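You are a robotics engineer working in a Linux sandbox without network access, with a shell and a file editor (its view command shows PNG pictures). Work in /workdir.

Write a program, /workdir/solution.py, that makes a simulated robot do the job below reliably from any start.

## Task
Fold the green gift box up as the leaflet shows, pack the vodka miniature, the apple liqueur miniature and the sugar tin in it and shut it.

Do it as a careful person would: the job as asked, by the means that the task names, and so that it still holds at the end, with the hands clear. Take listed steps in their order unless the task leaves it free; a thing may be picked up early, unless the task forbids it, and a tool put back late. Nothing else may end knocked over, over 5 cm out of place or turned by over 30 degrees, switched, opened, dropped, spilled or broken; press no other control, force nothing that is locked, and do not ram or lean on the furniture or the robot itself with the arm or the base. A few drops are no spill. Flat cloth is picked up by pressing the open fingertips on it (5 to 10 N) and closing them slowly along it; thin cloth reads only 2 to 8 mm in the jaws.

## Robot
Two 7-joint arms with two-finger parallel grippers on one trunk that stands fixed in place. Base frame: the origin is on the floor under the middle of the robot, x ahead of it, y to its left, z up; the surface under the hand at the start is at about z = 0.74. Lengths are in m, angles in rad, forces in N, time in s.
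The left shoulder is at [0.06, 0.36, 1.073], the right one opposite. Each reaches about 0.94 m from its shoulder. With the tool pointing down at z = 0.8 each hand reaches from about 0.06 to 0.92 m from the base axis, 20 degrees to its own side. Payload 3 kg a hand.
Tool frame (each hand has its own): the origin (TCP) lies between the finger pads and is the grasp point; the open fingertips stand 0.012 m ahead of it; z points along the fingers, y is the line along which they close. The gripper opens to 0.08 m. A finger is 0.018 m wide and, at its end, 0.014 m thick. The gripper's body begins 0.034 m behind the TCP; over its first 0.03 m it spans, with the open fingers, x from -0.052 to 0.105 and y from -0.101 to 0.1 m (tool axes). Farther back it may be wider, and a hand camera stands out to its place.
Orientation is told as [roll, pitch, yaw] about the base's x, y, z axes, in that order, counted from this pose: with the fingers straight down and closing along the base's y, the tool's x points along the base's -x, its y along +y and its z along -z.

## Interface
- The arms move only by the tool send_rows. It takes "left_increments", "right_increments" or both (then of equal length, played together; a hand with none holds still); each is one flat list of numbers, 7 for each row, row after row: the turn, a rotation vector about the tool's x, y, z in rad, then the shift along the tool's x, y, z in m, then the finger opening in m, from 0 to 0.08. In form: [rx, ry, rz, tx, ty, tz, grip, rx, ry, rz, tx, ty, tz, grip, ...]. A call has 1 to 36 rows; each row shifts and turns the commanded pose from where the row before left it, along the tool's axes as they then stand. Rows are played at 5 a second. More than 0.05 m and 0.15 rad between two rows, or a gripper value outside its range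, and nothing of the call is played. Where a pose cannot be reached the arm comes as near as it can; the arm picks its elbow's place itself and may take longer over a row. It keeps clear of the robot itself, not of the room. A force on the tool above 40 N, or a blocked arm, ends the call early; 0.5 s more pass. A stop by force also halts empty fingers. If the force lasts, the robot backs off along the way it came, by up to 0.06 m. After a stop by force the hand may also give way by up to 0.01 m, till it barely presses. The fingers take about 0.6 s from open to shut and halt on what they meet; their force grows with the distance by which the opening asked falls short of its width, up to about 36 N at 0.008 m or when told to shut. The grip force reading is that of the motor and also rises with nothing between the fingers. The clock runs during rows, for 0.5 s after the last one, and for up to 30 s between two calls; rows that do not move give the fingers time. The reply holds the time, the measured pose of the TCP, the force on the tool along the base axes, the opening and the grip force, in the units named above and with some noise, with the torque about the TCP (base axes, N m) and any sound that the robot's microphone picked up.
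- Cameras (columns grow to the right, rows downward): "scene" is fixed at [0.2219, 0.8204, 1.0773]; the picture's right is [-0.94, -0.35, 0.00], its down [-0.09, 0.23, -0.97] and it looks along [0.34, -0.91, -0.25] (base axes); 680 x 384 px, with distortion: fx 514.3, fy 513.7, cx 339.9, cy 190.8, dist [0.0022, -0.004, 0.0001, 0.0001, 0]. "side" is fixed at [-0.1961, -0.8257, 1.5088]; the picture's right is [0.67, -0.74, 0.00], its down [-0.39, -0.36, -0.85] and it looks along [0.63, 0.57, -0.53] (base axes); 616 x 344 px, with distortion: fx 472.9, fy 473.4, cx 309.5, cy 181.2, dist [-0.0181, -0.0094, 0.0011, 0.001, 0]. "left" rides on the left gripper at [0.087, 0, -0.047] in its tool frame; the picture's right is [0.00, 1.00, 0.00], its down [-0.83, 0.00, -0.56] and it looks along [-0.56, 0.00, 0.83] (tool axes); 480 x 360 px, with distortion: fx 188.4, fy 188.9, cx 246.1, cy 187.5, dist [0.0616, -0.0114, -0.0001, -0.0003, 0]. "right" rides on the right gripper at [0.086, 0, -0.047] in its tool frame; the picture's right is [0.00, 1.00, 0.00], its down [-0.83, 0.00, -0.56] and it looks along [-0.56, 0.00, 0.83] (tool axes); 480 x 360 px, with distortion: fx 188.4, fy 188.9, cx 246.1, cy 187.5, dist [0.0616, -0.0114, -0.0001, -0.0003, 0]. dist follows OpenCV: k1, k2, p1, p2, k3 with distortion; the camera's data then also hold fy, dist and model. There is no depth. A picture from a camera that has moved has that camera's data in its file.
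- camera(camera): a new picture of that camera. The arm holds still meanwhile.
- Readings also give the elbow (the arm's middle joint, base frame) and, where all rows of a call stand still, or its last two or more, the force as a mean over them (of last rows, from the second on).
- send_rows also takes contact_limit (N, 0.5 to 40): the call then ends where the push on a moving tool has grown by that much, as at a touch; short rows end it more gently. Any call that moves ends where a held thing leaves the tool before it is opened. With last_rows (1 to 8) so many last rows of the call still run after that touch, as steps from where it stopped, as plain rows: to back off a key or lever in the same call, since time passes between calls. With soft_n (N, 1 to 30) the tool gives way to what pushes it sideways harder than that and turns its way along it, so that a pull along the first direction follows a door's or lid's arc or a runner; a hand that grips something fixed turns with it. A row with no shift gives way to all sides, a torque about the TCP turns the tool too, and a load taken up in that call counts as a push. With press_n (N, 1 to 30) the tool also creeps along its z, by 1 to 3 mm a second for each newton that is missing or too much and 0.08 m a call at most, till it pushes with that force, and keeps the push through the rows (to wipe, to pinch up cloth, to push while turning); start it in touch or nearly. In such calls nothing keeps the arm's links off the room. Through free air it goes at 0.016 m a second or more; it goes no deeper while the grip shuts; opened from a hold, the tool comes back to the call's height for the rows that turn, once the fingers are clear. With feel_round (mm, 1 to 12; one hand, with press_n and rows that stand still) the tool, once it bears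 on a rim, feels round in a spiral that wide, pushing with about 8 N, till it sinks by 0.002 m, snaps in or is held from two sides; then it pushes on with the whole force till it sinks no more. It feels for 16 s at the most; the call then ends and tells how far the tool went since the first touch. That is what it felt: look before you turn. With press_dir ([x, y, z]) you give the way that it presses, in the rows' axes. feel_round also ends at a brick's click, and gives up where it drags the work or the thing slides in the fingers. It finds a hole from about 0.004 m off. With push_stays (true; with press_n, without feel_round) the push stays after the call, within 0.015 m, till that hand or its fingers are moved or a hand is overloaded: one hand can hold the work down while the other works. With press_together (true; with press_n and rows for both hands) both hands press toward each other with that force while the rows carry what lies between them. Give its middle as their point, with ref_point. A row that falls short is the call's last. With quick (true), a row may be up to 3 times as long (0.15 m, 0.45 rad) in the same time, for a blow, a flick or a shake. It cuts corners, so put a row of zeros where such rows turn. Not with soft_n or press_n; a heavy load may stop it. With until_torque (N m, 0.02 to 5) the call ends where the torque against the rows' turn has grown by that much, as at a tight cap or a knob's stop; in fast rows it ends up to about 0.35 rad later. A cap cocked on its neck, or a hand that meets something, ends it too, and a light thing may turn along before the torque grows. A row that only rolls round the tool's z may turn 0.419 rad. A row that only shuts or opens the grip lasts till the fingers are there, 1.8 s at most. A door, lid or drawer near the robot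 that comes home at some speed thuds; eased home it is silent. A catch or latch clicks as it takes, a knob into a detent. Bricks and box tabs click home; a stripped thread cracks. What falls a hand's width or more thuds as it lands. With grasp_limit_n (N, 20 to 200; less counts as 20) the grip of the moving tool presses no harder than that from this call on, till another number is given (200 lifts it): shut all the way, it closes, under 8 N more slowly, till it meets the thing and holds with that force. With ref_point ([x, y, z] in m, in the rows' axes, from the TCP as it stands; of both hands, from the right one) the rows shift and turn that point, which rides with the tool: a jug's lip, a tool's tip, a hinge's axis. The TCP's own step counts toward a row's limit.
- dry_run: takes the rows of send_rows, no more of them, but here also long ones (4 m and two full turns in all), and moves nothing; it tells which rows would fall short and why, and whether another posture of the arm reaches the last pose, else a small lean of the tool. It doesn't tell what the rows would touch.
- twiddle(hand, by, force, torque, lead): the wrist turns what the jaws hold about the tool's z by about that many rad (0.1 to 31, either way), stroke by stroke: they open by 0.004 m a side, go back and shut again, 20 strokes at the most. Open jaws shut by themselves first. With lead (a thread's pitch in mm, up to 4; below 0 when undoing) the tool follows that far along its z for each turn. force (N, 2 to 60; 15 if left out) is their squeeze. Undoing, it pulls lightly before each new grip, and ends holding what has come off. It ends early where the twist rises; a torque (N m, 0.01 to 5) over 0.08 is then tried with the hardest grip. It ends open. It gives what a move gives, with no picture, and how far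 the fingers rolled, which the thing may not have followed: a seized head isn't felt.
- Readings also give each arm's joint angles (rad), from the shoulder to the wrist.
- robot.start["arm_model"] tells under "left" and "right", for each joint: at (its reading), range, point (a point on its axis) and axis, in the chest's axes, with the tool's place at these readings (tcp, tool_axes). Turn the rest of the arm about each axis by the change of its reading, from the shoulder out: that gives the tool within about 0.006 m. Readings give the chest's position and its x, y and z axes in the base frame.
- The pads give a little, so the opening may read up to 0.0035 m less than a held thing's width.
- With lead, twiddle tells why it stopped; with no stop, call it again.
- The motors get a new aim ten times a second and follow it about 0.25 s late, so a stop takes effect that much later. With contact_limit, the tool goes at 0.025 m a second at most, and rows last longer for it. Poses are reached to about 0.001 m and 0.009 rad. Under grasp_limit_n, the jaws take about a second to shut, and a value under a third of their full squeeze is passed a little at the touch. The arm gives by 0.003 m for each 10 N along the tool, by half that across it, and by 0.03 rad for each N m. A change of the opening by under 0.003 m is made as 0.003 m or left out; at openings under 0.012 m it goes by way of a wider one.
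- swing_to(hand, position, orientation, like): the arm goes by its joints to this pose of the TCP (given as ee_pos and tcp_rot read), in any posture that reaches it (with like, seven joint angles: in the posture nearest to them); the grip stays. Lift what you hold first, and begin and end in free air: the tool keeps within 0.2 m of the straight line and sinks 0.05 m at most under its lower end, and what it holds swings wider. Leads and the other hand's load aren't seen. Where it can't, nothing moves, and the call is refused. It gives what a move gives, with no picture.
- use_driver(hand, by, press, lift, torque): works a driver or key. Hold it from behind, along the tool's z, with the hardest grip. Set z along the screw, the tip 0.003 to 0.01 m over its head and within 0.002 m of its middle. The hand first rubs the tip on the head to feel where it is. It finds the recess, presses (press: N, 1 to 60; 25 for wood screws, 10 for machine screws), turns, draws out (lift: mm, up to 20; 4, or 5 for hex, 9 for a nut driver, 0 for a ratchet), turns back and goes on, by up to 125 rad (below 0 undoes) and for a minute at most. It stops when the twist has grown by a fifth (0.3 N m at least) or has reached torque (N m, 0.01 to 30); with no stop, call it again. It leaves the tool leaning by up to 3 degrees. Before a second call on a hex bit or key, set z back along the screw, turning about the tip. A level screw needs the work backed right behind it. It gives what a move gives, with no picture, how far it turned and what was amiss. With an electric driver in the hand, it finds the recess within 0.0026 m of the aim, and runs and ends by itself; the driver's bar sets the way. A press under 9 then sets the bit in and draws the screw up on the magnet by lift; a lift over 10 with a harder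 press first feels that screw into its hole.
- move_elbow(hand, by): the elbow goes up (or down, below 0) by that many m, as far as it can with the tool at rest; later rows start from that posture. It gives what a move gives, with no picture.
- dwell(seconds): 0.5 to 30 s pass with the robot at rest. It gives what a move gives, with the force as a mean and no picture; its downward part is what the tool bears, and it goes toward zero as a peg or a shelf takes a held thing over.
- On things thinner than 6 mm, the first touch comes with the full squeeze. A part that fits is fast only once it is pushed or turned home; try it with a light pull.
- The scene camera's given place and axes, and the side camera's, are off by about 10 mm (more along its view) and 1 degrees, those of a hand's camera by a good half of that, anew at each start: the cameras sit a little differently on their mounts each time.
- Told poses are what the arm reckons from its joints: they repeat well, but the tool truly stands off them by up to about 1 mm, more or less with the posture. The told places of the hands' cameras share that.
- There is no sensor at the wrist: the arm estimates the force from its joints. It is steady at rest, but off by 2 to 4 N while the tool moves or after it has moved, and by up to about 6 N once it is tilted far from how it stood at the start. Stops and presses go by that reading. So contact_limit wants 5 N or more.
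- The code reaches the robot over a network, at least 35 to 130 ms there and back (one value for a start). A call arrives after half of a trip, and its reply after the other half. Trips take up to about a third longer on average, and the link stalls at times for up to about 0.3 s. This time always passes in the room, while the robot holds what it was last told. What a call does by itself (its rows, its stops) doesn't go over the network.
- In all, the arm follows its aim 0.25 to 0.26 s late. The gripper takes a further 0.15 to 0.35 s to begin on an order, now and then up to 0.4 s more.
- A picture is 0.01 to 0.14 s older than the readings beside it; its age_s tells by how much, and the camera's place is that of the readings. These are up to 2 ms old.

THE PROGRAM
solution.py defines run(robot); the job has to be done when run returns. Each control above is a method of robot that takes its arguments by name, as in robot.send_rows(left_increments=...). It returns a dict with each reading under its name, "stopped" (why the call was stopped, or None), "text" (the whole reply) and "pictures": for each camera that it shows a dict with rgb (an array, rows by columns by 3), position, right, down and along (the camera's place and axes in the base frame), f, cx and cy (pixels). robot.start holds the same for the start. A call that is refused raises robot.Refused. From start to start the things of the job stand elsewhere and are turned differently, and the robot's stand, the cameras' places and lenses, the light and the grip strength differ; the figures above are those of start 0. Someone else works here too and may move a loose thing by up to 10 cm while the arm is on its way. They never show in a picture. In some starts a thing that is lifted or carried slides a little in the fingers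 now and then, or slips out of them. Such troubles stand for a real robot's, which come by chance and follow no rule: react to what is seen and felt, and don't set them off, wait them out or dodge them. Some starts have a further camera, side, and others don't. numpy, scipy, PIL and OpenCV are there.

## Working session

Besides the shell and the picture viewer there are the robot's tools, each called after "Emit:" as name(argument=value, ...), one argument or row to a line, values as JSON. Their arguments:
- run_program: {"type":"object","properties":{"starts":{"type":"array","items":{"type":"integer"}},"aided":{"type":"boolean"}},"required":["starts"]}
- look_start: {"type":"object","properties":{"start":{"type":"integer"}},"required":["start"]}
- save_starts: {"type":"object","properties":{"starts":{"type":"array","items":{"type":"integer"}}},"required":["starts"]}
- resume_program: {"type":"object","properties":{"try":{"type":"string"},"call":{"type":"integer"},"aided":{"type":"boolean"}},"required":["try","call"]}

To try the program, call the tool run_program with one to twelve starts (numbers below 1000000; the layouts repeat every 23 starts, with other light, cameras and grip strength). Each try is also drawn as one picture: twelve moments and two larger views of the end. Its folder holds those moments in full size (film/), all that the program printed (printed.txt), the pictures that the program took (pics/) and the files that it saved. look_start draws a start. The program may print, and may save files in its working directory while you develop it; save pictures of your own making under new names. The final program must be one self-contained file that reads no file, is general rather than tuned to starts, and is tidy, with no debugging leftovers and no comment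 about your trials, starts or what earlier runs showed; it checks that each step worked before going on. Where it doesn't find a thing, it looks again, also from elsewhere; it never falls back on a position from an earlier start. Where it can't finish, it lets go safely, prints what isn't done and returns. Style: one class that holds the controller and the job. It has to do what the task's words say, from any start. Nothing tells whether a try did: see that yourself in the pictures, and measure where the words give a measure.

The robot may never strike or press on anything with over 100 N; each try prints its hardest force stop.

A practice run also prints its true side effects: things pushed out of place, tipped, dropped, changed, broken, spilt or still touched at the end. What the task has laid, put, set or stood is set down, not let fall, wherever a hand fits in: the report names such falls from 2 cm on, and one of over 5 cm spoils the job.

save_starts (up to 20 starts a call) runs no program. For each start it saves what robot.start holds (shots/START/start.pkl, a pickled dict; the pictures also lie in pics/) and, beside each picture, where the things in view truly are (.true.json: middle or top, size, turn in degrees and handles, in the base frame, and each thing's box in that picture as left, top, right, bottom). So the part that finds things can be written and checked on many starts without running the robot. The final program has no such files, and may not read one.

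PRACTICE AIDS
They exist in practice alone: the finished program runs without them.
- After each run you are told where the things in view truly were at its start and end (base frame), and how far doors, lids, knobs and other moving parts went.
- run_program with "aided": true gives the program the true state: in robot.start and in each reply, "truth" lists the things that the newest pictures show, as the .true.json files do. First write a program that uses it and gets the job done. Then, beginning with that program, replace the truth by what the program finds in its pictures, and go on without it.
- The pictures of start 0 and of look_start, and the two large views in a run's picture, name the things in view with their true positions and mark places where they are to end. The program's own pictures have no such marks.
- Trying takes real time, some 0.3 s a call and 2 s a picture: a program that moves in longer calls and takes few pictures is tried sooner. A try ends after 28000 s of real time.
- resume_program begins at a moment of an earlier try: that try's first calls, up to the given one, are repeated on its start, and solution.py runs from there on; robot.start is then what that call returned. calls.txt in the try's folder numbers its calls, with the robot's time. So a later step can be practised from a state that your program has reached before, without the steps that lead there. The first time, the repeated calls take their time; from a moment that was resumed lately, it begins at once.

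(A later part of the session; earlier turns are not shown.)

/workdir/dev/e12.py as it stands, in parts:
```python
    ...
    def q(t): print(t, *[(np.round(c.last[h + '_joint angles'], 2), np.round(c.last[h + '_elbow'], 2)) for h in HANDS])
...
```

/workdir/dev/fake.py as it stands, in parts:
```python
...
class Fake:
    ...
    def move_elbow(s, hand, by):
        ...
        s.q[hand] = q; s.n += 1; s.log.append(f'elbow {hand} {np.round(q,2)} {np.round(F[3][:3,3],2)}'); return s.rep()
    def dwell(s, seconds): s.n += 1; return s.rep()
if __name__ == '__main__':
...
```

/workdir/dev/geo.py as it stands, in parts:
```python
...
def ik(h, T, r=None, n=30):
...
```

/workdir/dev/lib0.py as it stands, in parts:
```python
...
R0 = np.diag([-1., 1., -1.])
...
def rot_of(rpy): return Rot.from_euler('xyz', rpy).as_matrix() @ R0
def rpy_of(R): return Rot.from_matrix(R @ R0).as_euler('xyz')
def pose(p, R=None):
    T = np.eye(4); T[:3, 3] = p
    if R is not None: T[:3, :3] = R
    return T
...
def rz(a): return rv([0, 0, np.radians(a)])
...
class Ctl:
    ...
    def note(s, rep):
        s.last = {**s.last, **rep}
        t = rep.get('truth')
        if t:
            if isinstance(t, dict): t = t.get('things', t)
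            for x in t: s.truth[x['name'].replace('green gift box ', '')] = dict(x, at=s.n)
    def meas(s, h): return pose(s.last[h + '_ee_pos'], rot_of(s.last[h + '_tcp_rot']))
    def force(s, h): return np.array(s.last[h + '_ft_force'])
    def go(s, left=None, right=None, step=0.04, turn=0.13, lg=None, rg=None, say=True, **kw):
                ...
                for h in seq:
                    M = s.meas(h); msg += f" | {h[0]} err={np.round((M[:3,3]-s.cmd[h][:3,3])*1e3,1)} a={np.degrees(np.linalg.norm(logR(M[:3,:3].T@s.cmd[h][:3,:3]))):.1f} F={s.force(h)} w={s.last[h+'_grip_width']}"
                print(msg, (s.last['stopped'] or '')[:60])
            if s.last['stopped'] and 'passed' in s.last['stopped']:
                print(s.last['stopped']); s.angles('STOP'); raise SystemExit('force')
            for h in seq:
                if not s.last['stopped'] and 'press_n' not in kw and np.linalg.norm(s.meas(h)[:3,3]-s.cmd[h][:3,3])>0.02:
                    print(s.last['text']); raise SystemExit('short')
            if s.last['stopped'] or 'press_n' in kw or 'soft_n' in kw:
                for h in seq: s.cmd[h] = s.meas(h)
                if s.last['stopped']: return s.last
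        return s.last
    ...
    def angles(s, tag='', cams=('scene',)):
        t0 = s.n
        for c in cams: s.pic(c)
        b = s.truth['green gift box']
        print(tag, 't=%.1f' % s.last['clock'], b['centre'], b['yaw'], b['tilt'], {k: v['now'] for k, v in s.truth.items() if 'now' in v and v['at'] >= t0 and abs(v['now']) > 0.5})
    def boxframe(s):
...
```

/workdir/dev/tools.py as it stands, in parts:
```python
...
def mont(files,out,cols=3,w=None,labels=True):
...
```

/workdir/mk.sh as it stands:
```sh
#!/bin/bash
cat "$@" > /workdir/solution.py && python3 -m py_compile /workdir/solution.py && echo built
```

Emit:
run_program(
  starts=[15,18,6,7],
  aided=true,
)

```text
start 15: the program crashed; ended at 31 s after 18 calls; force stops 0; side effects: gift box is still touched; picture: runs/030_start15/film.png
truly, at the start (base frame, m): green gift box middle [0.491, 0.072, 0.741], turned -87.0 degrees; vodka miniature middle [0.456, -0.221, 0.75], turned -141.0 degrees; green gift box inside top [0.495, 0.072, 0.743], turned -87.0 degrees; apple liqueur miniature middle [0.648, -0.145, 0.75], turned 180.0 degrees; sugar tin middle [0.75, 0.375, 0.749], turned 60.0 degrees; green gift box left wall top middle [0.481, 0.241, 0.741], turned to 0.0 degrees (shut 90.0, open 0.0); green gift box left inner wall middle [0.478, 0.275, 0.741], turned to 0.0 degrees (shut 90.0, open 0.0); green gift box left outer wall middle [0.483, 0.206, 0.741], turned to 0.0 degrees (shut 90.0, open 0.0); green gift box left front ear middle [0.392, 0.193, 0.741], turned to -0.0 degrees (shut 90.0, open 0.0); green gift box left back ear middle [0.575, 0.204, 0.741], turned to 0.0 degrees (shut 90.0, open 0.0); green gift box right inner wall middle [0.503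, -0.132, 0.741], turned to 0.0 degrees (shut 90.0, open 0.0); green gift box right wall top middle [0.501, -0.098, 0.741], turned to 0.0 degrees (shut 90.0, open 0.0); green gift box right back ear middle [0.59, -0.05, 0.741], turned to 0.0 degrees (shut 90.0, open 0.0); green gift box right outer wall middle [0.499, -0.063, 0.741], turned to 0.0 degrees (shut 90.0, open 0.0); green gift box left lid wing middle [0.669, 0.198, 0.741], turned to 0.0 degrees (shut 90.0, open 0.0); green gift box front wall middle [0.398, 0.066, 0.741], turned to 0.0 degrees (shut 90.0, open 0.0)
truly, at the end (base frame, m): green gift box middle [0.491, 0.072, 0.741], turned -86.0 degrees; vodka miniature middle [0.456, -0.221, 0.75], turned -141.0 degrees; green gift box inside top [0.495, 0.072, 0.743], turned -86.0 degrees; apple liqueur miniature middle [0.648, -0.145, 0.75], turned 180.0 degrees; sugar tin middle [0.75, 0.375, 0.749], turned 60.0 degrees; green gift box left outer wall middle [0.483, 0.206, 0.742], turned to 0.0 degrees (shut 90.0, open 0.0); green gift box left wall top middle [0.481, 0.241, 0.742], turned to -0.0 degrees (shut 90.0, open 0.0); green gift box left back ear middle [0.575, 0.204, 0.742], turned to 0.0 degrees (shut 90.0, open 0.0); green gift box left front ear middle [0.392, 0.193, 0.742], turned to 0.0 degrees (shut 90.0, open 0.0); green gift box right outer wall middle [0.5, -0.063, 0.743], turned to 2.1 degrees (shut 90.0, open 0.0); green gift box right wall top middle [0.502, -0.098, 0.744], turned to 3.6 degrees (shut 90.0, open 0.0); green gift box left inner wall middle [0.479, 0.275, 0.742], turned to -0.0 degrees (shut 90.0, open 0.0); green gift box back wall middle [0.584, 0.077, 0.741], turned to 0.0 degrees (shut 90.0, open 0.0);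 green gift box front wall middle [0.399, 0.066, 0.742], turned to 0.0 degrees (shut 90.0, open 0.0); green gift box right inner wall middle [0.504, -0.132, 0.747], turned to -1.6 degrees (shut 90.0, open 0.0); green gift box right front ear middle [0.408, -0.061, 0.742], turned to 0.0 degrees (shut 90.0, open 0.0)
truly, parts that move: green gift box left wall top turns from 90 (shut) to 0 (open) degrees: 0 at the start, 0 to 0 on the way, -0 at the end; green gift box left inner wall turns from 90 (shut) to 0 (open) degrees: 0 at the start, 0 to 0 on the way, -0 at the end; green gift box left outer wall turns from 90 (shut) to 0 (open) degrees: 0 at the start, 0 to 0 on the way, 0 at the end; green gift box left front ear turns from 90 (shut) to 0 (open) degrees: -0 at the start, -0 to -0 on the way, 0 at the end; green gift box left back ear turns from 90 (shut) to 0 (open) degrees: 0 at the start, 0 to 0 on the way, 0 at the end; green gift box right inner wall turns from 90 (shut) to 0 (open) degrees: 0 at the start, -1.6 to 8.4 on the way, -1.6 at the end; green gift box right wall top turns from 90 (shut) to 0 (open) degrees: 0 at the start, 0 to 8.8 on the way, 3.6 at the end; green gift box right back ear turns from 90 (shut) to 0 (open) degrees: 0 at the start, 0 to 0 on the way, 0 at the end
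a t=0.0 [0.491, 0.072, 0.741] -87.0 0 {}
before (array([ 0.38,  0.18,  0.07,  2.53,  0.64,  0.36, -1.65]), array([0.18, 0.3 , 1.37])) (array([ 0.24,  0.2 ,  0.09,  2.49, -0.03,  0.46,  0.29]), array([ 0.2 , -0.32,  1.37]))
after (array([ 1.74,  0.64, -1.27,  2.45,  1.33,  0.84, -2.05]), array([0.1 , 0.14, 1.31])) (array([-0.96,  0.63,  1.22,  2.41, -0.96,  0.74,  0.93]), array([ 0.24, -0.49,  1.31]))
60 w=0.0378 FR=[-0.2 -1.2  0.6] t=25.0 [0.491, 0.072, 0.741] -86.0 0 {'right inner wall': -1.6, 'right wall top': 3.6, 'right outer wall': 2.1}
off w=0.0378 FR=[-0.1 -1.7  0.4] t=27.6 [0.491, 0.072, 0.741] -86.0 0 {'right inner wall': -1.6, 'right wall top': 3.6, 'right outer wall': 2.1}
clock: 31.4
left_ee_pos: [0.4866, 0.1563, 0.7568]
left_tcp_rot: [0.0, -0.256, -1.506]
left_ft_force: [-2.4, 3.1, 17.3]
left_still pressing with: 18
left_torque: [0.2, 0.26, -0.16]
left_grip_width: 0.08
left_gripper_force: 0.2
left_joint angles: [1.489, 0.824, -0.963, 2.354, 1.597, 0.813, -2.224]
left_elbow: [0.1491, 0.1029, 1.2529]
right_ee_pos: [0.4987, -0.0564, 0.8518]
right_tcp_rot: [0.0, 0.0, 0.061]
right_ft_force: [-0.7, -0.9, 1.7]
right_torque: [0.13, 0.01, -0.02]
right_grip_width: 0.0378
right_gripper_force: 0.1
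right_joint angles: [-0.529, 0.742, 1.126, 2.208, -0.967, 0.834, 1.182]
right_elbow: [0.304, -0.416, 1.2818]
right hand out of reach, approached as far as the arm can: row 15 (row 15: the arm would meet the other arm; short by 0.004 m and 0.0 rad)
right joints allow a turn about the tool's z of: [1.396, 0.0]
chest position: [-0.0004, 0.0, 1.0731]
chest axes: [[1.0, 0.0001, 0.0004], [-0.0001, 1.0, 0.0002], [-0.0004, -0.0002, 1.0]]
short

start 18: the program ran to its end; ended at 45 s after 34 calls; force stops 0; side effects: gift box is still touched; picture: runs/030_start18/film.png
truly, at the start (base frame, m): green gift box middle [0.527, 0.011, 0.741], turned -107.0 degrees; vodka miniature middle [0.395, -0.251, 0.75], turned 137.0 degrees; green gift box inside top [0.531, 0.009, 0.743], turned -107.0 degrees; apple liqueur miniature middle [0.617, -0.219, 0.75], turned -60.0 degrees; sugar tin middle [0.645, 0.323, 0.749], turned -124.0 degrees; green gift box left inner wall middle [0.587, 0.206, 0.741], turned to 0.0 degrees (shut 90.0, open 0.0); green gift box left wall top middle [0.577, 0.173, 0.741], turned to 0.0 degrees (shut 90.0, open 0.0); green gift box right inner wall middle [0.467, -0.185, 0.741], turned to 0.0 degrees (shut 90.0, open 0.0); green gift box left outer wall middle [0.567, 0.14, 0.741], turned to 0.0 degrees (shut 90.0, open 0.0); green gift box right wall top middle [0.477, -0.152, 0.741], turned to 0.0 degrees (shut 90.0, open 0.0); green gift box left front ear middle [0.477, 0.159, 0.741], turned to -0.0 degrees (shut 90.0, open 0.0); green gift box right back ear middle [0.577, -0.138, 0.741], turned to 0.0 degrees (shut 90.0, open 0.0); green gift box right outer wall middle [0.487, -0.119, 0.741], turned to 0.0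 degrees (shut 90.0, open 0.0); green gift box left back ear middle [0.652, 0.105, 0.741], turned to 0.0 degrees (shut 90.0, open 0.0); green gift box right lid wing middle [0.67, -0.154, 0.741], turned to 0.0 degrees (shut 90.0, open 0.0); green gift box right front ear middle [0.402, -0.084, 0.741], turned to -0.0 degrees (shut 90.0, open 0.0)
truly, at the end (base frame, m): green gift box middle [0.528, 0.01, 0.741], turned -107.0 degrees; vodka miniature middle [0.395, -0.251, 0.75], turned 137.0 degrees; green gift box inside top [0.531, 0.009, 0.743], turned -107.0 degrees; apple liqueur miniature middle [0.617, -0.219, 0.75], turned -60.0 degrees; sugar tin middle [0.645, 0.323, 0.749], turned -124.0 degrees; green gift box left outer wall middle [0.567, 0.139, 0.742], turned to 0.0 degrees (shut 90.0, open 0.0); green gift box left wall top middle [0.577, 0.173, 0.742], turned to -0.0 degrees (shut 90.0, open 0.0); green gift box left back ear middle [0.653, 0.105, 0.742], turned to 0.0 degrees (shut 90.0, open 0.0); green gift box left front ear middle [0.477, 0.159, 0.742], turned to 0.0 degrees (shut 90.0, open 0.0); green gift box left inner wall middle [0.587, 0.205, 0.742], turned to -0.0 degrees (shut 90.0, open 0.0); green gift box front wall middle [0.439, 0.037, 0.742], turned to 0.0 degrees (shut 90.0, open 0.0); green gift box back wall middle [0.617, -0.017, 0.741], turned to 0.0 degrees (shut 90.0, open 0.0); green gift box left lid wing middle [0.739, 0.066, 0.741], turned to 0.0 degrees (shut 90.0, open 0.0); green gift box right outer wall middle [0.488, -0.119, 0.744], turned to 5.3 degrees (shut 90.0, open 0.0); green gift box right wall top middle [0.478, -0.152, 0.748], turned to 6.4 degrees (shut 90.0, open 0.0); green gift box right inner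 wall middle [0.468, -0.184, 0.754], turned to -1.5 degrees (shut 90.0, open 0.0)
truly, parts that move: green gift box left inner wall turns from 90 (shut) to 0 (open) degrees: 0 at the start, 0 to 0 on the way, -0 at the end; green gift box left wall top turns from 90 (shut) to 0 (open) degrees: 0 at the start, 0 to 0 on the way, -0 at the end; green gift box right inner wall turns from 90 (shut) to 0 (open) degrees: 0 at the start, -1.5 to 8.6 on the way, -1.5 at the end; green gift box left outer wall turns from 90 (shut) to 0 (open) degrees: 0 at the start, 0 to 0 on the way, 0 at the end; green gift box right wall top turns from 90 (shut) to 0 (open) degrees: 0 at the start, 0 to 9 on the way, 6.4 at the end; green gift box left front ear turns from 90 (shut) to 0 (open) degrees: -0 at the start, -0 to -0 on the way, 0 at the end; green gift box right back ear turns from 90 (shut) to 0 (open) degrees: 0 at the start, 0 to 0 on the way, 0 at the end; green gift box right outer wall turns from 90 (shut) to 0 (open) degrees: 0 at the start, 0 to 5.3 on the way, 5.3 at the end
a t=0.0 [0.527, 0.011, 0.741] -107.0 0 {}
before (array([ 0.14,  0.39,  0.32,  2.21,  0.27,  0.54, -1.66]), array([0.25, 0.31, 1.33])) (array([ 0.09,  0.04,  0.18,  2.73, -0.01,  0.38,  0.56]), array([ 0.15, -0.34,  1.39]))
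after (array([-0.62,  0.75,  1.05,  2.18, -0.65,  0.64, -1.03]), array([0.3 , 0.44, 1.28])) (array([-1.33,  0.61,  1.42,  2.64, -1.05,  0.7 ,  1.29]), array([ 0.18, -0.52,  1.33]))
60 w=0.0382 FR=[ 1.3 -1.4  2.2] t=25.6 [0.527, 0.01, 0.741] -107.0 0 {'right inner wall': -1.5, 'right wall top': 6.4, 'right outer wall': 5.3}
off w=0.0382 FR=[0.1 0.4 2.1] t=28.3 [0.527, 0.01, 0.741] -107.0 0 {'right inner wall': -1.5, 'right wall top': 6.4, 'right outer wall': 5.3}
flat w=0.0382 FR=[ 0.6 -2.1 -0.7] t=33.5 [0.527, 0.01, 0.741] -107.0 0 {'right wall top': 6.4, 'right outer wall': 5.3}
70 w=0.0331 FR=[ 0.1 -1.2  0.4] t=36.4 [0.528, 0.01, 0.741] -107.0 0 {'right inner wall': -1.5, 'right wall top': 6.4, 'right outer wall': 5.3}
80 w=0.0242 FR=[ 1.  -0.9  1. ] t=37.9 [0.528, 0.01, 0.741] -107.0 0 {'right inner wall': -1.5, 'right wall top': 6.4, 'right outer wall': 5.3}
shut w=0.0101 FR=[ 0.2 -0.   1.1] t=40.4 [0.528, 0.01, 0.741] -107.0 0 {'right inner wall': -1.5, 'right wall top': 6.4, 'right outer wall': 5.3}
taken
free w=0.0499 FR=[ 1.2 -0.5  2.1] t=44.5 [0.528, 0.01, 0.741] -107.0 0 {'right inner wall': -1.5, 'right wall top': 6.4, 'right outer wall': 5.3}
end (array([-0.43,  0.9 ,  0.8 ,  2.1 , -0.8 ,  0.5 , -0.97]), array([0.34, 0.42, 1.22])) (array([-0.86,  0.67,  1.45,  2.29, -0.85,  0.96,  1.43]), array([ 0.26, -0.46,  1.31]))

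start 6: the program ran to its end; ended at 43 s after 34 calls; force stops 0; side effects: gift box is still touched; picture: runs/030_start6/film.png
truly, at the start (base frame, m): green gift box middle [0.564, -0.011, 0.741], turned -76.0 degrees; vodka miniature middle [0.47, -0.333, 0.75], turned -119.0 degrees; green gift box inside top [0.568, -0.01, 0.743], turned -76.0 degrees; apple liqueur miniature middle [0.737, -0.268, 0.75], turned -115.0 degrees; sugar tin middle [0.526, 0.3, 0.749], turned 44.0 degrees; green gift box left wall top middle [0.524, 0.154, 0.741], turned to 0.0 degrees (shut 90.0, open 0.0); green gift box left inner wall middle [0.516, 0.187, 0.741], turned to 0.0 degrees (shut 90.0, open 0.0); green gift box left outer wall middle [0.533, 0.12, 0.741], turned to 0.0 degrees (shut 90.0, open 0.0); green gift box left front ear middle [0.445, 0.091, 0.741], turned to -0.0 degrees (shut 90.0, open 0.0); green gift box left back ear middle [0.624, 0.134, 0.741], turned to 0.0 degrees (shut 90.0, open 0.0); green gift box right inner wall middle [0.612, -0.21, 0.741], turned to 0.0 degrees (shut 90.0, open 0.0); green gift box right front ear middle [0.505, -0.157, 0.741], turned to -0.0 degrees (shut 90.0, open 0.0); green gift box right wall top middle [0.604, -0.177, 0.741], turned to 0.0 degrees (shut 90.0, open 0.0); green gift box right outer wall middle [0.596, -0.143, 0.741], turned to 0.0 degrees (shut 90.0, open 0.0); green gift box front wall middle [0.474, -0.033, 0.741], turned to 0.0 degrees (shut 90.0, open 0.0); green gift box left lid wing middle [0.717, 0.144, 0.741], turned to 0.0 degrees (shut 90.0, open 0.0)
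truly, at the end (base frame, m): green gift box middle [0.565, -0.014, 0.741], turned -77.0 degrees; vodka miniature middle [0.47, -0.333, 0.75], turned -119.0 degrees; green gift box inside top [0.569, -0.013, 0.743], turned -77.0 degrees; apple liqueur miniature middle [0.737, -0.268, 0.75], turned -115.0 degrees; sugar tin middle [0.526, 0.3, 0.749], turned 44.0 degrees; green gift box left outer wall middle [0.534, 0.118, 0.742], turned to 0.0 degrees (shut 90.0, open 0.0); green gift box left wall top middle [0.526, 0.152, 0.742], turned to -0.0 degrees (shut 90.0, open 0.0); green gift box left back ear middle [0.625, 0.132, 0.742], turned to 0.0 degrees (shut 90.0, open 0.0); green gift box left front ear middle [0.446, 0.089, 0.742], turned to 0.0 degrees (shut 90.0, open 0.0); green gift box left inner wall middle [0.518, 0.185, 0.742], turned to -0.0 degrees (shut 90.0, open 0.0); green gift box back wall middle [0.656, 0.008, 0.741], turned to -0.0 degrees (shut 90.0, open 0.0); green gift box front wall middle [0.475, -0.035, 0.742], turned to 0.0 degrees (shut 90.0, open 0.0); green gift box left lid wing middle [0.719, 0.142, 0.742], turned to 0.0 degrees (shut 90.0, open 0.0); green gift box right outer wall middle [0.597, -0.145, 0.742], turned to 0.5 degrees (shut 90.0, open 0.0); green gift box right wall top middle [0.605, -0.179, 0.742], turned to 3.8 degrees (shut 90.0, open 0.0); green gift box lid middle [0.745, 0.029, 0.741], turned to -0.0 degrees (shut 90.0, open 0.0)
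truly, parts that move: green gift box left wall top turns from 90 (shut) to 0 (open) degrees: 0 at the start, 0 to 0 on the way, -0 at the end; green gift box left inner wall turns from 90 (shut) to 0 (open) degrees: 0 at the start, 0 to 0 on the way, -0 at the end; green gift box left outer wall turns from 90 (shut) to 0 (open) degrees: 0 at the start, 0 to 0 on the way, 0 at the end; green gift box left front ear turns from 90 (shut) to 0 (open) degrees: -0 at the start, -0 to -0 on the way, 0 at the end; green gift box left back ear turns from 90 (shut) to 0 (open) degrees: 0 at the start, 0 to 0 on the way, 0 at the end; green gift box right inner wall turns from 90 (shut) to 0 (open) degrees: 0 at the start, -1.6 to 10.6 on the way, -1.6 at the end; green gift box right front ear turns from 90 (shut) to 0 (open) degrees: -0 at the start, -0 to -0 on the way, 0 at the end; green gift box right wall top turns from 90 (shut) to 0 (open) degrees: 0 at the start, 0 to 10.8 on the way, 3.8 at the end
a t=0.0 [0.564, -0.011, 0.741] -76.0 0 {}
before (array([ 0.33,  0.36,  0.2 ,  2.28,  0.35,  0.34, -1.14]), array([0.23, 0.28, 1.34])) (array([ 0.05,  0.41,  0.08,  2.13, -0.07,  0.6 , -0.05]), array([ 0.26, -0.34,  1.33]))
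after (array([-0.6 ,  0.74,  1.04,  2.23, -0.9 ,  0.51, -0.27]), array([0.3 , 0.44, 1.28])) (array([-0.85,  0.74,  1.02,  2.07, -0.89,  0.84,  0.48]), array([ 0.28, -0.5 ,  1.28]))
60 w=0.0385 FR=[-0.7 -0.8 -0.6] t=24.0 [0.565, -0.013, 0.741] -77.0 0 {'right inner wall': -1.6, 'right wall top': 3.8}
off w=0.0385 FR=[-2.4 -0.7 -1.6] t=26.5 [0.565, -0.013, 0.741] -77.0 0 {'right inner wall': -1.6, 'right wall top': 3.8}
flat w=0.0385 FR=[-0.3 -1.1 -1.2] t=31.5 [0.565, -0.013, 0.741] -77.0 0 {'right wall top': 3.8}
70 w=0.0325 FR=[-0.3 -0.1 -1. ] t=34.9 [0.565, -0.013, 0.741] -77.0 0 {'right inner wall': -1.6, 'right wall top': 3.8}
80 w=0.0244 FR=[-2.1 -0.4 -0.8] t=36.4 [0.565, -0.013, 0.741] -77.0 0 {'right inner wall': -1.6, 'right wall top': 3.8}
shut w=0.0104 FR=[-0.3  0.6 -0.7] t=39.0 [0.565, -0.013, 0.741] -77.0 0 {'right inner wall': -1.6, 'right wall top': 3.8}
taken
free w=0.0504 FR=[-0.6 -1.5 -0.4] t=43.2 [0.565, -0.014, 0.741] -77.0 0 {'right wall top': 3.8}
end (array([-0.37,  0.89,  0.76,  2.13, -1.07,  0.37, -0.18]), array([0.34, 0.41, 1.23])) (array([-0.66,  0.66,  1.19,  2.04, -0.76,  0.98,  0.69]), array([ 0.28, -0.44,  1.3 ]))

start 7: the program ran to its end; ended at 45 s after 34 calls; force stops 0; side effects: gift box is still touched; picture: runs/030_start7/film.png
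truly, at the start (base frame, m): green gift box middle [0.503, 0.148, 0.741], turned -110.0 degrees; vodka miniature middle [0.533, -0.243, 0.75], turned 98.0 degrees; green gift box inside top [0.507, 0.146, 0.743], turned -110.0 degrees; apple liqueur miniature middle [0.635, -0.138, 0.75], turned -30.0 degrees; sugar tin middle [0.699, 0.362, 0.749], turned -25.0 degrees; green gift box left wall top middle [0.56, 0.307, 0.741], turned to 0.0 degrees (shut 90.0, open 0.0); green gift box left outer wall middle [0.549, 0.275, 0.741], turned to 0.0 degrees (shut 90.0, open 0.0); green gift box left inner wall middle [0.572, 0.34, 0.741], turned to 0.0 degrees (shut 90.0, open 0.0); green gift box left front ear middle [0.46, 0.298, 0.741], turned to -0.0 degrees (shut 90.0, open 0.0); green gift box left back ear middle [0.632, 0.237, 0.741], turned to 0.0 degrees (shut 90.0, open 0.0); green gift box right inner wall middle [0.434, -0.045, 0.741], turned to 0.0 degrees (shut 90.0, open 0.0); green gift box right wall top middle [0.446, -0.012, 0.741], turned to 0.0 degrees (shut 90.0, open 0.0); green gift box right back ear middle [0.546, -0.003, 0.741], turned to 0.0 degrees (shut 90.0, open 0.0); green gift box right lid wing middle [0.639, -0.024, 0.741], turned to 0.0 degrees (shut 90.0, open 0.0); green gift box front wall middle [0.416, 0.179, 0.741], turned to 0.0 degrees (shut 90.0, open 0.0); green gift box right outer wall middle [0.458, 0.02, 0.741], turned to 0.0 degrees (shut 90.0, open 0.0)
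truly, at the end (base frame, m): green gift box middle [0.505, 0.149, 0.741], turned -110.0 degrees; vodka miniature middle [0.533, -0.243, 0.75], turned 98.0 degrees; green gift box inside top [0.509, 0.147, 0.743], turned -110.0 degrees; apple liqueur miniature middle [0.635, -0.138, 0.75], turned -30.0 degrees; sugar tin middle [0.699, 0.362, 0.749], turned -25.0 degrees; green gift box left outer wall middle [0.551, 0.276, 0.742], turned to 0.0 degrees (shut 90.0, open 0.0); green gift box left wall top middle [0.562, 0.309, 0.742], turned to 0.0 degrees (shut 90.0, open 0.0); green gift box left front ear middle [0.462, 0.3, 0.742], turned to 0.0 degrees (shut 90.0, open 0.0); green gift box left back ear middle [0.634, 0.238, 0.742], turned to 0.0 degrees (shut 90.0, open 0.0); green gift box front wall middle [0.418, 0.18, 0.742], turned to 0.0 degrees (shut 90.0, open 0.0); green gift box left inner wall middle [0.574, 0.341, 0.742], turned to 0.0 degrees (shut 90.0, open 0.0); green gift box back wall middle [0.593, 0.118, 0.741], turned to 0.0 degrees (shut 90.0, open 0.0); green gift box right outer wall middle [0.46, 0.022, 0.744], turned to 5.1 degrees (shut 90.0, open 0.0); green gift box left lid wing middle [0.719, 0.195, 0.742], turned to 0.0 degrees (shut 90.0, open 0.0); green gift box right wall top middle [0.448, -0.011, 0.748], turned to 4.6 degrees (shut 90.0, open 0.0); green gift box right inner wall middle [0.437, -0.043, 0.753], turned to -1.5 degrees (shut 90.0, open 0.0)
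truly, parts that move: green gift box left wall top turns from 90 (shut) to 0 (open) degrees: 0 at the start, 0 to 0 on the way, 0 at the end; green gift box left outer wall turns from 90 (shut) to 0 (open) degrees: 0 at the start, 0 to 0 on the way, 0 at the end; green gift box left inner wall turns from 90 (shut) to 0 (open) degrees: 0 at the start, 0 to 0 on the way, 0 at the end; green gift box left front ear turns from 90 (shut) to 0 (open) degrees: -0 at the start, -0 to -0 on the way, 0 at the end; green gift box left back ear turns from 90 (shut) to 0 (open) degrees: 0 at the start, 0 to 0 on the way, 0 at the end; green gift box right inner wall turns from 90 (shut) to 0 (open) degrees: 0 at the start, -1.5 to 7.2 on the way, -1.5 at the end; green gift box right wall top turns from 90 (shut) to 0 (open) degrees: 0 at the start, 0 to 7.7 on the way, 4.6 at the end; green gift box right back ear turns from 90 (shut) to 0 (open) degrees: 0 at the start, 0 to 0 on the way, 0 at the end
a t=0.0 [0.503, 0.148, 0.741] -110.0 0 {}
before (array([ 0.07,  0.24,  0.17,  2.4 ,  0.41,  0.58, -2.04]), array([0.21, 0.34, 1.36])) (array([ 0.4 ,  0.1 ,  0.21,  2.64, -0.04,  0.41,  0.98]), array([ 0.16, -0.3 ,  1.38]))
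after (array([-1.01,  0.64,  1.15,  2.38, -0.58,  0.62, -1.34]), array([0.24, 0.5 , 1.31])) (array([-0.86,  0.61,  1.34,  2.56, -1.02,  0.71,  1.66]), array([ 0.25, -0.46,  1.32]))
60 w=0.0384 FR=[ 1.3  1.4 -0.5] t=25.4 [0.505, 0.149, 0.741] -110.0 0 {'right inner wall': -1.5, 'right wall top': 4.5, 'right outer wall': 5.1}
off w=0.0384 FR=[-0.6 -1.2  0.1] t=27.9 [0.505, 0.149, 0.741] -110.0 0 {'right inner wall': -1.5, 'right wall top': 4.6, 'right outer wall': 5.1}
flat w=0.0384 FR=[2.3 0.2 1. ] t=33.0 [0.505, 0.149, 0.741] -110.0 0 {'right wall top': 4.6, 'right outer wall': 5.1}
70 w=0.0327 FR=[-0.3 -0.6  2. ] t=36.5 [0.505, 0.149, 0.741] -110.0 0 {'right inner wall': -1.5, 'right wall top': 4.6, 'right outer wall': 5.1}
80 w=0.0243 FR=[0.  0.5 0.7] t=38.0 [0.505, 0.149, 0.741] -110.0 0 {'right inner wall': -1.5, 'right wall top': 4.6, 'right outer wall': 5.1}
shut w=0.0106 FR=[-0.5  0.8  0.7] t=40.5 [0.505, 0.149, 0.741] -110.0 0 {'right inner wall': -1.5, 'right wall top': 4.6, 'right outer wall': 5.1}
taken
free w=0.0505 FR=[ 0.3  0.1 -1.1] t=44.7 [0.505, 0.149, 0.741] -110.0 0 {'right inner wall': -1.5, 'right wall top': 4.6, 'right outer wall': 5.1}
end (array([-0.74,  0.79,  0.81,  2.31, -0.77,  0.45, -1.25]), array([0.3 , 0.5 , 1.25])) (array([-0.38,  0.73,  1.27,  2.06, -0.84,  1.02,  1.68]), array([ 0.3 , -0.37,  1.29]))
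```

```bash
cd /workdir && cut -c1-260 runs/028_start15/printed.txt; for r in runs/029*; do echo $r; cut -c1-200 $r/printed.txt | head -8; done; ls runs/030_start18 runs/030_start18/film; head -20 runs/030_start18/calls.txt | cut -c1-150
```

```text
down tip=[267.2   0.2   0.6] w=0.03 g=0.1 FR=[ 0.2 -1.1  0.6] FL=[-6.2 -3.6 21.3] t=20.5 [0.491, 0.072, 0.741] -87.0 0 {}
pre 235 tip=[264.4  -0.1   0.9] w=0.03 g=0.0 FR=[ 0.1 -1.1  0.8] FL=[-6.1 -3.2 20.9] t=21.6 [0.491, 0.072, 0.741] -87.0 0 {}
pre 234 tip=[263.5   0.3   1. ] w=0.0298 g=0.0 FR=[ 1.9 -2.   2.3] FL=[-5.8 -3.3 20.8] t=22.5 [0.491, 0.072, 0.741] -87.0 0 {}
pre 233 tip=[263.2   0.3   0.9] w=0.0294 g=0.0 FR=[ 4.2 -3.2  4. ] FL=[-6.  -3.1 20.6] t=23.4 [0.491, 0.072, 0.741] -87.0 0 {}
pre 231 tip=[262.9   0.3   0.9] w=0.029 g=0.1 FR=[ 6.8 -2.1  4.6] FL=[-5.8 -3.  20.4] t=24.3 [0.491, 0.072, 0.741] -87.0 0 {}
lift 2 tip=[263.    0.1   4.7] w=0.0291 g=0.0 FR=[5.2 0.4 0.2] FL=[-6.3 -3.1 20.7] t=25.6 [0.491, 0.072, 0.741] -87.0 0 {'right wall top': 0.6, 'right outer wall': 1.1}
lift 5 tip=[262.1  -0.   11.7] w=0.0291 g=0.0 FR=[ 4.9 -1.4  0.7] FL=[-6.3 -3.2 21.1] t=26.9 [0.491, 0.072, 0.741] -87.0 0 {'right inner wall': 2.0, 'right wall top': 2.3, 'right outer wall': 2.6}
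lift 10 tip=[260.3   0.2  22.6] w=0.029 g=0.1 FR=[6.7 0.  1. ] FL=[-6.2 -2.8 20.4] t=28.6 [0.491, 0.072, 0.741] -87.0 0 {'right inner wall': 5.8, 'right wall top': 6.1, 'right outer wall': 3.8}
lift 20 tip=[253.7   0.1  44.4] w=0.0293 g=0.1 FR=[ 5.3 -0.2  2.2] FL=[-6.1 -2.8 20.8] t=30.8 [0.491, 0.072, 0.741] -87.0 0 {'right inner wall': 10.2, 'right wall top': 10.7, 'right outer wall': 9.4}
lift 30 tip=[243.5   0.1  64.2] w=0.0295 g=0.0 FR=[3.7 0.3 2. ] FL=[-5.9 -2.9 20.5] t=32.9 [0.491, 0.072, 0.741] -87.0 0 {'right inner wall': 13.0, 'right wall top': 14.0, 'right outer wall': 16.2}
off tip=[272.5   0.1  64.5] w=0.03 g=0.0 FR=[ 0.6 -0.8  1.2] FL=[-5.9 -2.7 20.7] t=34.8 [0.491, 0.072, 0.741] -87.0 0 {'right outer wall': 1.6}
down tip=[266.9   0.1   0.6] w=0.03 g=0.2 FR=[ 1.  -0.8  1.5] FL=[-6.1 -2.9 20.9] t=37.3 [0.491, 0.071, 0.741] -87.0 0 {'right outer wall': 1.6}
pre 235 tip=[263.9   0.4   0.3] w=0.03 g=0.0 FR=[-0.2 -1.4  1.2] FL=[-6.  -2.9 21. ] t=38.5 [0.491, 0.071, 0.741] -87.0 0 {'right outer wall': 1.6}
pre 234 tip=[263.4   0.3   0.6] w=0.0296 g=0.0 FR=[ 2.7 -1.2  0.6] FL=[-6.  -2.8 20.7] t=39.4 [0.491, 0.071, 0.741] -87.0 0 {'right outer wall': 1.6}
pre 233 tip=[263.2   0.3   0.6] w=0.0294 g=0.1 FR=[ 3.9 -1.4  0.6] FL=[-6.  -2.5 20.7] t=40.3 [0.491, 0.071, 0.741] -87.0 0 {'right outer wall': 1.6}
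stopped in row 3 (left hand): the force on the tool passed its limit at 50 N (the readings are from after the stop); the commanded pose is now the measured one
STOP t=41.9 [0.491, 0.078, 0.742] -87.0 0 {'right outer wall': 1.6}
force
runs/029_start15
a t=0.0 [0.491, 0.072, 0.741] -87.0 0 {}
card top 2.9000000000000137
pre z=1.3 FR=[ 1.  -4.6  1.4] t=13.3 [0.492, 0.071, 0.742] -87.0 0 {}
20 z=20.9 FR=[-0.7 -0.8  0. ] t=15.6 [0.492, 0.071, 0.742] -86.0 0 {'front wall': 1.2}
50 z=46.2 FR=[ 0.5 -0.7  1.5] t=17.9 [0.492, 0.071, 0.742] -86.0 0 {'front wall': 1.2}
clock: 19.8
left_ee_pos: [0.5918, 0.0977, 0.7548]
left_tcp_rot: [0.0, 0.0, -1.506]
runs/029_start18
a t=0.0 [0.527, 0.011, 0.741] -107.0 0 {}
card top 3.2999999999999696
pre z=0.8 FR=[ 1.3 -2.6  0.3] t=13.9 [0.528, 0.01, 0.742] -107.0 0 {}
20 z=20.3 FR=[-0.6 -0.3  0.7] t=16.9 [0.529, 0.009, 0.742] -107.0 0 {}
clock: 17.8
left_ee_pos: [0.63, -0.0006, 0.7552]
left_tcp_rot: [0.002, -0.002, -1.869]
left_ft_force: [0.8, 1.3, 15.6]
runs/029_start22
a t=0.0 [0.477, 0.067, 0.741] -93.0 0 {}
card top 3.1999999999999806
pre z=1.0 FR=[ 0.3 -3.2 -1.1] t=13.5 [0.478, 0.066, 0.742] -93.0 0 {}
20 z=20.3 FR=[-1.3 -0.8 -0.5] t=15.7 [0.478, 0.066, 0.742] -93.0 0 {}
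50 z=45.8 FR=[ 0.2  1.5 -0.7] t=17.9 [0.478, 0.066, 0.742] -93.0 0 {}
clock: 19.8
left_ee_pos: [0.5797, 0.0813, 0.7552]
left_tcp_rot: [0.0, 0.0, -1.625]
runs/029_start6
a t=0.0 [0.564, -0.011, 0.741] -76.0 0 {}
card top 2.8000000000000247
pre z=1.2 FR=[-1.1 -5.6 -1.8] t=12.6 [0.566, -0.012, 0.741] -77.0 0 {}
20 z=20.8 FR=[-1.6 -1.2 -0.7] t=14.8 [0.566, -0.012, 0.742] -76.0 0 {}
50 z=46.3 FR=[-1.3 -0.9 -0.9] t=17.1 [0.566, -0.012, 0.742] -76.0 0 {}
100 z=54.7 FR=[-1.  -0.2 -2.4] t=20.5 [0.566, -0.012, 0.742] -76.0 0 {}
off z=54.9 FR=[-1.4 -0.6 -0.1] t=22.8 [0.566, -0.012, 0.742] -76.0 0 {}
runs/029_start7
a t=0.0 [0.503, 0.148, 0.741] -110.0 0 {}
card top 3.3999999999999586
pre z=1.6 FR=[ 1.9 -3.2  0.4] t=15.0 [0.504, 0.147, 0.742] -110.0 0 {}
20 z=21.1 FR=[ 1.3 -0.5 -2. ] t=17.3 [0.504, 0.147, 0.742] -110.0 0 {'front wall': 1.2}
clock: 18.3
left_ee_pos: [0.6055, 0.1324, 0.7554]
left_tcp_rot: [0.0, 0.0, -1.913]
left_ft_force: [-2.5, 2.2, 15.1]
runs/030_start18:
calls.txt
film
film.png
pics
printed.txt
solution.py

runs/030_start18/film:
00_0s.png
01_0s.png
02_10s.png
03_16s.png
04_22s.png
05_26s.png
06_33s.png
07_34s.png
08_36s.png
09_38s.png
10_45s.png
11_45s.png
1 0.1 s camera
2 0.1 s camera
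3 0.2 s camera
4 5.2 s send_rows
5 8.4 s send_rows
6 10.2 s move_elbow
7 13.2 s move_elbow
8 15.5 s send_rows
9 17.5 s send_rows
10 19.1 s send_rows
11 21.6 s send_rows
12 25.6 s send_rows
13 25.7 s camera
14 25.8 s camera
15 28.3 s send_rows
16 28.4 s camera
17 28.5 s camera
18 33.5 s send_rows
19 33.5 s camera
20 33.6 s camera
```

```bash
cd /workdir
cat > dev/e13.py <<'E'
def chain(a1, a2, s, off=1.5):
    a = np.radians([a1, a1 + a2, a1 + 2 * a2]); d = np.c_[np.cos(a), np.sin(a)]
    return np.array([103.4, 1.5]) + 62.9 * d[0] + 6.8 * d[1] + s * d[2] + off * np.array([d[2, 1], -d[2, 0]])
def run(robot):
    c = Ctl(robot); c.grip = {'left': .08, 'right': .038}
    B = pose([0.527, 0.011, 0.74], rz(-107.0))
    RD = rz(90) @ R0
    def P(x, y, z, R, pt=(0, 0, 12)):
        return B @ pose(np.array([x, y, z]) / 1e3 - R @ (np.array(pt) / 1e3), R)
    W = 38; pt = (0, W / 2 + 14, 12)
    def rep(tag):
        M = np.linalg.inv(B) @ c.meas('right')
        c.angles(f"{tag} tip={np.round(M[:3,3]*1e3+M[:3,:3]@pt,1)} w={c.last['right_grip_width']} FR={np.round(B[:3,:3].T@c.force('right'),1)}", ('right', 'left'))
    rep('start')
    for a in (15, 20, 25, 30, 35, 40, 50, 60):
        x, z = chain(a, 0.4 * a, 60.9, 0)
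        c.go(right=P(x - np.interp(a, [0, 30], [3.5, 2]), 0, z - np.interp(a, [0, 40], [.5, 4]), RD, pt), step=0.004, say=0); rep(a)
E
./mk.sh dev/lib0.py dev/e13.py
```

```text
built
```

Emit:
resume_program(
  try="030_start18",
  call=11,
  aided=true,
)

```text
start 18: the program ran to its end; ended at 37 s after 26 calls; force stops 0; side effects: gift box is still touched; picture: runs/031_start18/film.png
truly, at the start (base frame, m): green gift box middle [0.527, 0.011, 0.741], turned -107.0 degrees; vodka miniature middle [0.395, -0.251, 0.75], turned 137.0 degrees; green gift box inside top [0.531, 0.009, 0.743], turned -107.0 degrees; apple liqueur miniature middle [0.617, -0.219, 0.75], turned -60.0 degrees; sugar tin middle [0.645, 0.323, 0.749], turned -124.0 degrees; green gift box left inner wall middle [0.587, 0.206, 0.741], turned to 0.0 degrees (shut 90.0, open 0.0); green gift box left wall top middle [0.577, 0.173, 0.741], turned to 0.0 degrees (shut 90.0, open 0.0); green gift box right inner wall middle [0.467, -0.185, 0.741], turned to 0.0 degrees (shut 90.0, open 0.0); green gift box left outer wall middle [0.567, 0.14, 0.741], turned to 0.0 degrees (shut 90.0, open 0.0); green gift box right wall top middle [0.477, -0.152, 0.741], turned to 0.0 degrees (shut 90.0, open 0.0); green gift box left front ear middle [0.477, 0.159, 0.741], turned to -0.0 degrees (shut 90.0, open 0.0); green gift box right back ear middle [0.577, -0.138, 0.741], turned to 0.0 degrees (shut 90.0, open 0.0); green gift box right outer wall middle [0.487, -0.119, 0.741], turned to 0.0 degrees (shut 90.0, open 0.0); green gift box left back ear middle [0.652, 0.105, 0.741], turned to 0.0 degrees (shut 90.0, open 0.0); green gift box right lid wing middle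 [0.67, -0.154, 0.741], turned to 0.0 degrees (shut 90.0, open 0.0); green gift box right front ear middle [0.402, -0.084, 0.741], turned to -0.0 degrees (shut 90.0, open 0.0)
truly, at the end (base frame, m): green gift box middle [0.528, 0.01, 0.741], turned -107.0 degrees; vodka miniature middle [0.395, -0.251, 0.75], turned 137.0 degrees; green gift box inside top [0.532, 0.009, 0.743], turned -107.0 degrees; apple liqueur miniature middle [0.617, -0.219, 0.75], turned -60.0 degrees; sugar tin middle [0.645, 0.323, 0.749], turned -124.0 degrees; green gift box left outer wall middle [0.567, 0.139, 0.742], turned to 0.1 degrees (shut 90.0, open 0.0); green gift box left wall top middle [0.577, 0.173, 0.742], turned to -0.0 degrees (shut 90.0, open 0.0); green gift box left back ear middle [0.653, 0.105, 0.742], turned to 0.0 degrees (shut 90.0, open 0.0); green gift box left front ear middle [0.477, 0.159, 0.742], turned to 0.0 degrees (shut 90.0, open 0.0); green gift box left inner wall middle [0.587, 0.205, 0.742], turned to -0.0 degrees (shut 90.0, open 0.0); green gift box front wall middle [0.439, 0.037, 0.742], turned to 0.0 degrees (shut 90.0, open 0.0); green gift box back wall middle [0.617, -0.017, 0.741], turned to 0.0 degrees (shut 90.0, open 0.0); green gift box right outer wall middle [0.488, -0.119, 0.742], turned to 0.2 degrees (shut 90.0, open 0.0); green gift box right wall top middle [0.478, -0.152, 0.742], turned to 3.8 degrees (shut 90.0, open 0.0); green gift box right inner wall middle [0.468, -0.185, 0.744], turned to -1.6 degrees (shut 90.0, open 0.0); green gift box right front ear middle [0.403, -0.085, 0.742], turned to 0.0 degrees (shut 90.0, open 0.0)
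truly, parts that move: green gift box left inner wall turns from 90 (shut) to 0 (open) degrees: 0 at the start, 0 to 0 on the way, -0 at the end; green gift box left wall top turns from 90 (shut) to 0 (open) degrees: 0 at the start, 0 to 0 on the way, -0 at the end; green gift box right inner wall turns from 90 (shut) to 0 (open) degrees: 0 at the start, -1.6 to 14.8 on the way, -1.6 at the end; green gift box left outer wall turns from 90 (shut) to 0 (open) degrees: 0 at the start, 0 to 0.1 on the way, 0.1 at the end; green gift box right wall top turns from 90 (shut) to 0 (open) degrees: 0 at the start, 0 to 18.5 on the way, 3.8 at the end; green gift box left front ear turns from 90 (shut) to 0 (open) degrees: -0 at the start, -0 to -0 on the way, 0 at the end; green gift box right back ear turns from 90 (shut) to 0 (open) degrees: 0 at the start, 0 to 0 on the way, 0 at the end; green gift box right outer wall turns from 90 (shut) to 0 (open) degrees: 0 at the start, 0 to 11.3 on the way, 0.2 at the end
start tip=[228.8  -0.8  31.8] w=0.0371 FR=[ 5.1 -1.2  2.3] t=21.6 [0.527, 0.01, 0.741] -107.0 0 {'right inner wall': 8.6, 'right wall top': 9.0, 'right outer wall': 5.1}
15 tip=[221.9  -0.   46.2] w=0.0371 FR=[ 5.6 -1.3  2.7] t=23.4 [0.528, 0.01, 0.741] -107.0 0 {'right inner wall': 14.5, 'right wall top': 14.9, 'right outer wall': 6.3}
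20 tip=[214.8  -0.2  59.6] w=0.0374 FR=[4.4 0.2 3.4] t=25.1 [0.528, 0.01, 0.741] -107.0 0 {'right inner wall': 14.8, 'right wall top': 18.5, 'right outer wall': 11.3}
25 tip=[205.2   0.1  72.1] w=0.0382 FR=[0.5 0.3 2.2] t=26.8 [0.528, 0.01, 0.741] -107.0 0 {'right inner wall': -1.6, 'right wall top': 3.8}
30 tip=[195.1  -0.5  83.1] w=0.0382 FR=[0.4 1.2 1.8] t=28.7 [0.528, 0.01, 0.741] -107.0 0 {'right inner wall': -1.6, 'right wall top': 3.8}
35 tip=[183.5  -0.5  92.5] w=0.0382 FR=[ 0.7 -0.4  0.8] t=30.4 [0.528, 0.01, 0.741] -107.0 0 {'right inner wall': -1.6, 'right wall top': 3.8}
40 tip=[170.7  -0.1 101.2] w=0.0382 FR=[ 0.9 -0.1  0.9] t=32.1 [0.528, 0.01, 0.741] -107.0 0 {'right inner wall': -1.6, 'right wall top': 3.8}
50 tip=[142.2  -0.  112.9] w=0.0382 FR=[0.4 0.2 0.3] t=34.6 [0.528, 0.01, 0.741] -107.0 0 {'right inner wall': -1.6, 'right wall top': 3.8}
60 tip=[112.9  -0.5 116. ] w=0.0382 FR=[-0.3 -0.8  1.5] t=37.2 [0.528, 0.01, 0.741] -107.0 0 {'right inner wall': -1.6, 'right wall top': 3.8}
```

```bash
cd /workdir && python3 - <<'E'
import sys; sys.path.insert(0,'dev')
from tools import *
fs=sorted(glob.glob('runs/031_start18/pics/*right.png'))[:4]
print(fs)
ims=[cv2.imread(f)[170:330,200:400] for f in fs]
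mont(ims,'v/m.png',4,450,False)
E
```

```text
['runs/031_start18/pics/017_right.png', 'runs/031_start18/pics/020_right.png', 'runs/031_start18/pics/023_right.png', 'runs/031_start18/pics/027_right.png']
```

View /workdir/v/m.png

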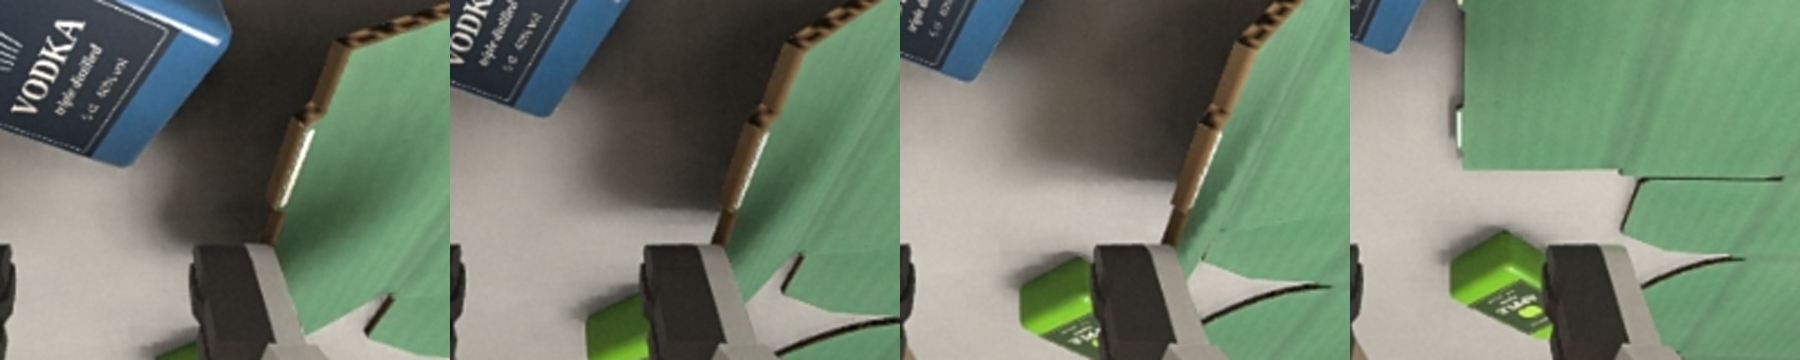

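```bash
cd /workdir
python3 - <<'E'
s=open('/workdir/dev/lib0.py').read()
s=s.replace("""            if s.last['stopped'] or 'press_n' in kw or 'soft_n' in kw:""","""            if s.last['stopped'] or 'press_n' in kw or 'soft_n' in kw:""")
s+='''
    def swing(s, h, T, like):
        s.note(s.r.swing_to(hand=h, position=[float(v) for v in T[:3, 3]], orientation=[float(v) for v in rpy_of(T[:3, :3])], like=[float(v) for v in like])); s.n += 1
        s.cmd[h] = s.meas(h)
    def out(s, h, T):
        yaw = rpy_of(T[:3, :3])[2]
        s.swing(h, T, [-0.8, 0.7, 1.15, 2.3, -0.85, 0.65, 0.9 + (yaw if h == 'left' else -yaw)])
RD = rz(90) @ R0
'''
open('/workdir/dev/lib0.py','w').write(s)
s=open('/workdir/dev/fake.py').read()
s=s.replace("    def dwell(","""    def swing_to(s, hand, position, orientation, like=None):
        s.T[hand] = pose(position, rot_of(orientation)); s.q[hand], e = ik(hand, s.T[hand], like, 100); s.n += 1
        if e > .002: s.log.append(f'swing {hand} err {e}')
        return s.rep()
    def dwell(""")
open('/workdir/dev/fake.py','w').write(s)
E
cat > dev/e14.py <<'E'
def run(robot):
    c = Ctl(robot)
    c.angles('a', ('scene', 'left', 'right')); B = c.boxframe()
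    def P(x, y, z, R=RD, pt=(0, 0, 12)):
        return B @ pose(np.array([x, y, z]) / 1e3 - R @ (np.array(pt) / 1e3), R)
    pt = (-9, 0, 12)
    def rep(tag):
        M = np.linalg.inv(B) @ c.meas('right')
        c.angles(f"{tag} tip={np.round(M[:3,3]*1e3+M[:3,:3]@pt,1)} FR={np.round(B[:3,:3].T@c.force('right'),1)} FL={np.round(B[:3,:3].T@c.force('left'),1)}", ('right',))
    c.out('left', P(-60, 200, 200)); c.out('right', P(100, -135, 200))
    c.go(left=[P(0, 200, 60), P(0, 200, 6)], right=[P(0, -135, 60, RD, pt), P(0, -130, 4, RD, pt)], lg=.08, rg=0.06, say=0)
    c.go(left=[c.cmd['left']] * 7, press_n=20, push_stays=True, say=0)
    c.go(right=[P(0, -127, 1.0, RD, pt)], step=0.003, say=0)
    def edge(a, r=62.7, off=0.5):
        t = np.radians(a); return -61.6 - r * np.cos(t) - off * np.sin(t), 1.5 + r * np.sin(t) - off * np.cos(t)
    y0 = edge(0)[0] + 127
    c.go(right=[c.cmd['right']] * 7 + [P(0, edge(a)[0] - y0, edge(a)[1], RD, pt) for a in np.arange(2, 46, 2)], press_n=9, press_dir=[-1, 0, 0], say=0); rep('lift'); print(c.last['text'][-300:])
    c.go(right=P(0, -150, 50, RD, pt), say=0); c.out('right', P(0, -140, 40, RD, pt)) if 0 else None; rep('off')
E
./mk.sh dev/lib0.py dev/e14.py && python3 dev/fake.py 15 18 22 6 7
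```

```text
built
15 calls 12 t 15

18 calls 12 t 15

22 calls 12 t 15

6 calls 12 t 15

7 calls 12 t 15
```

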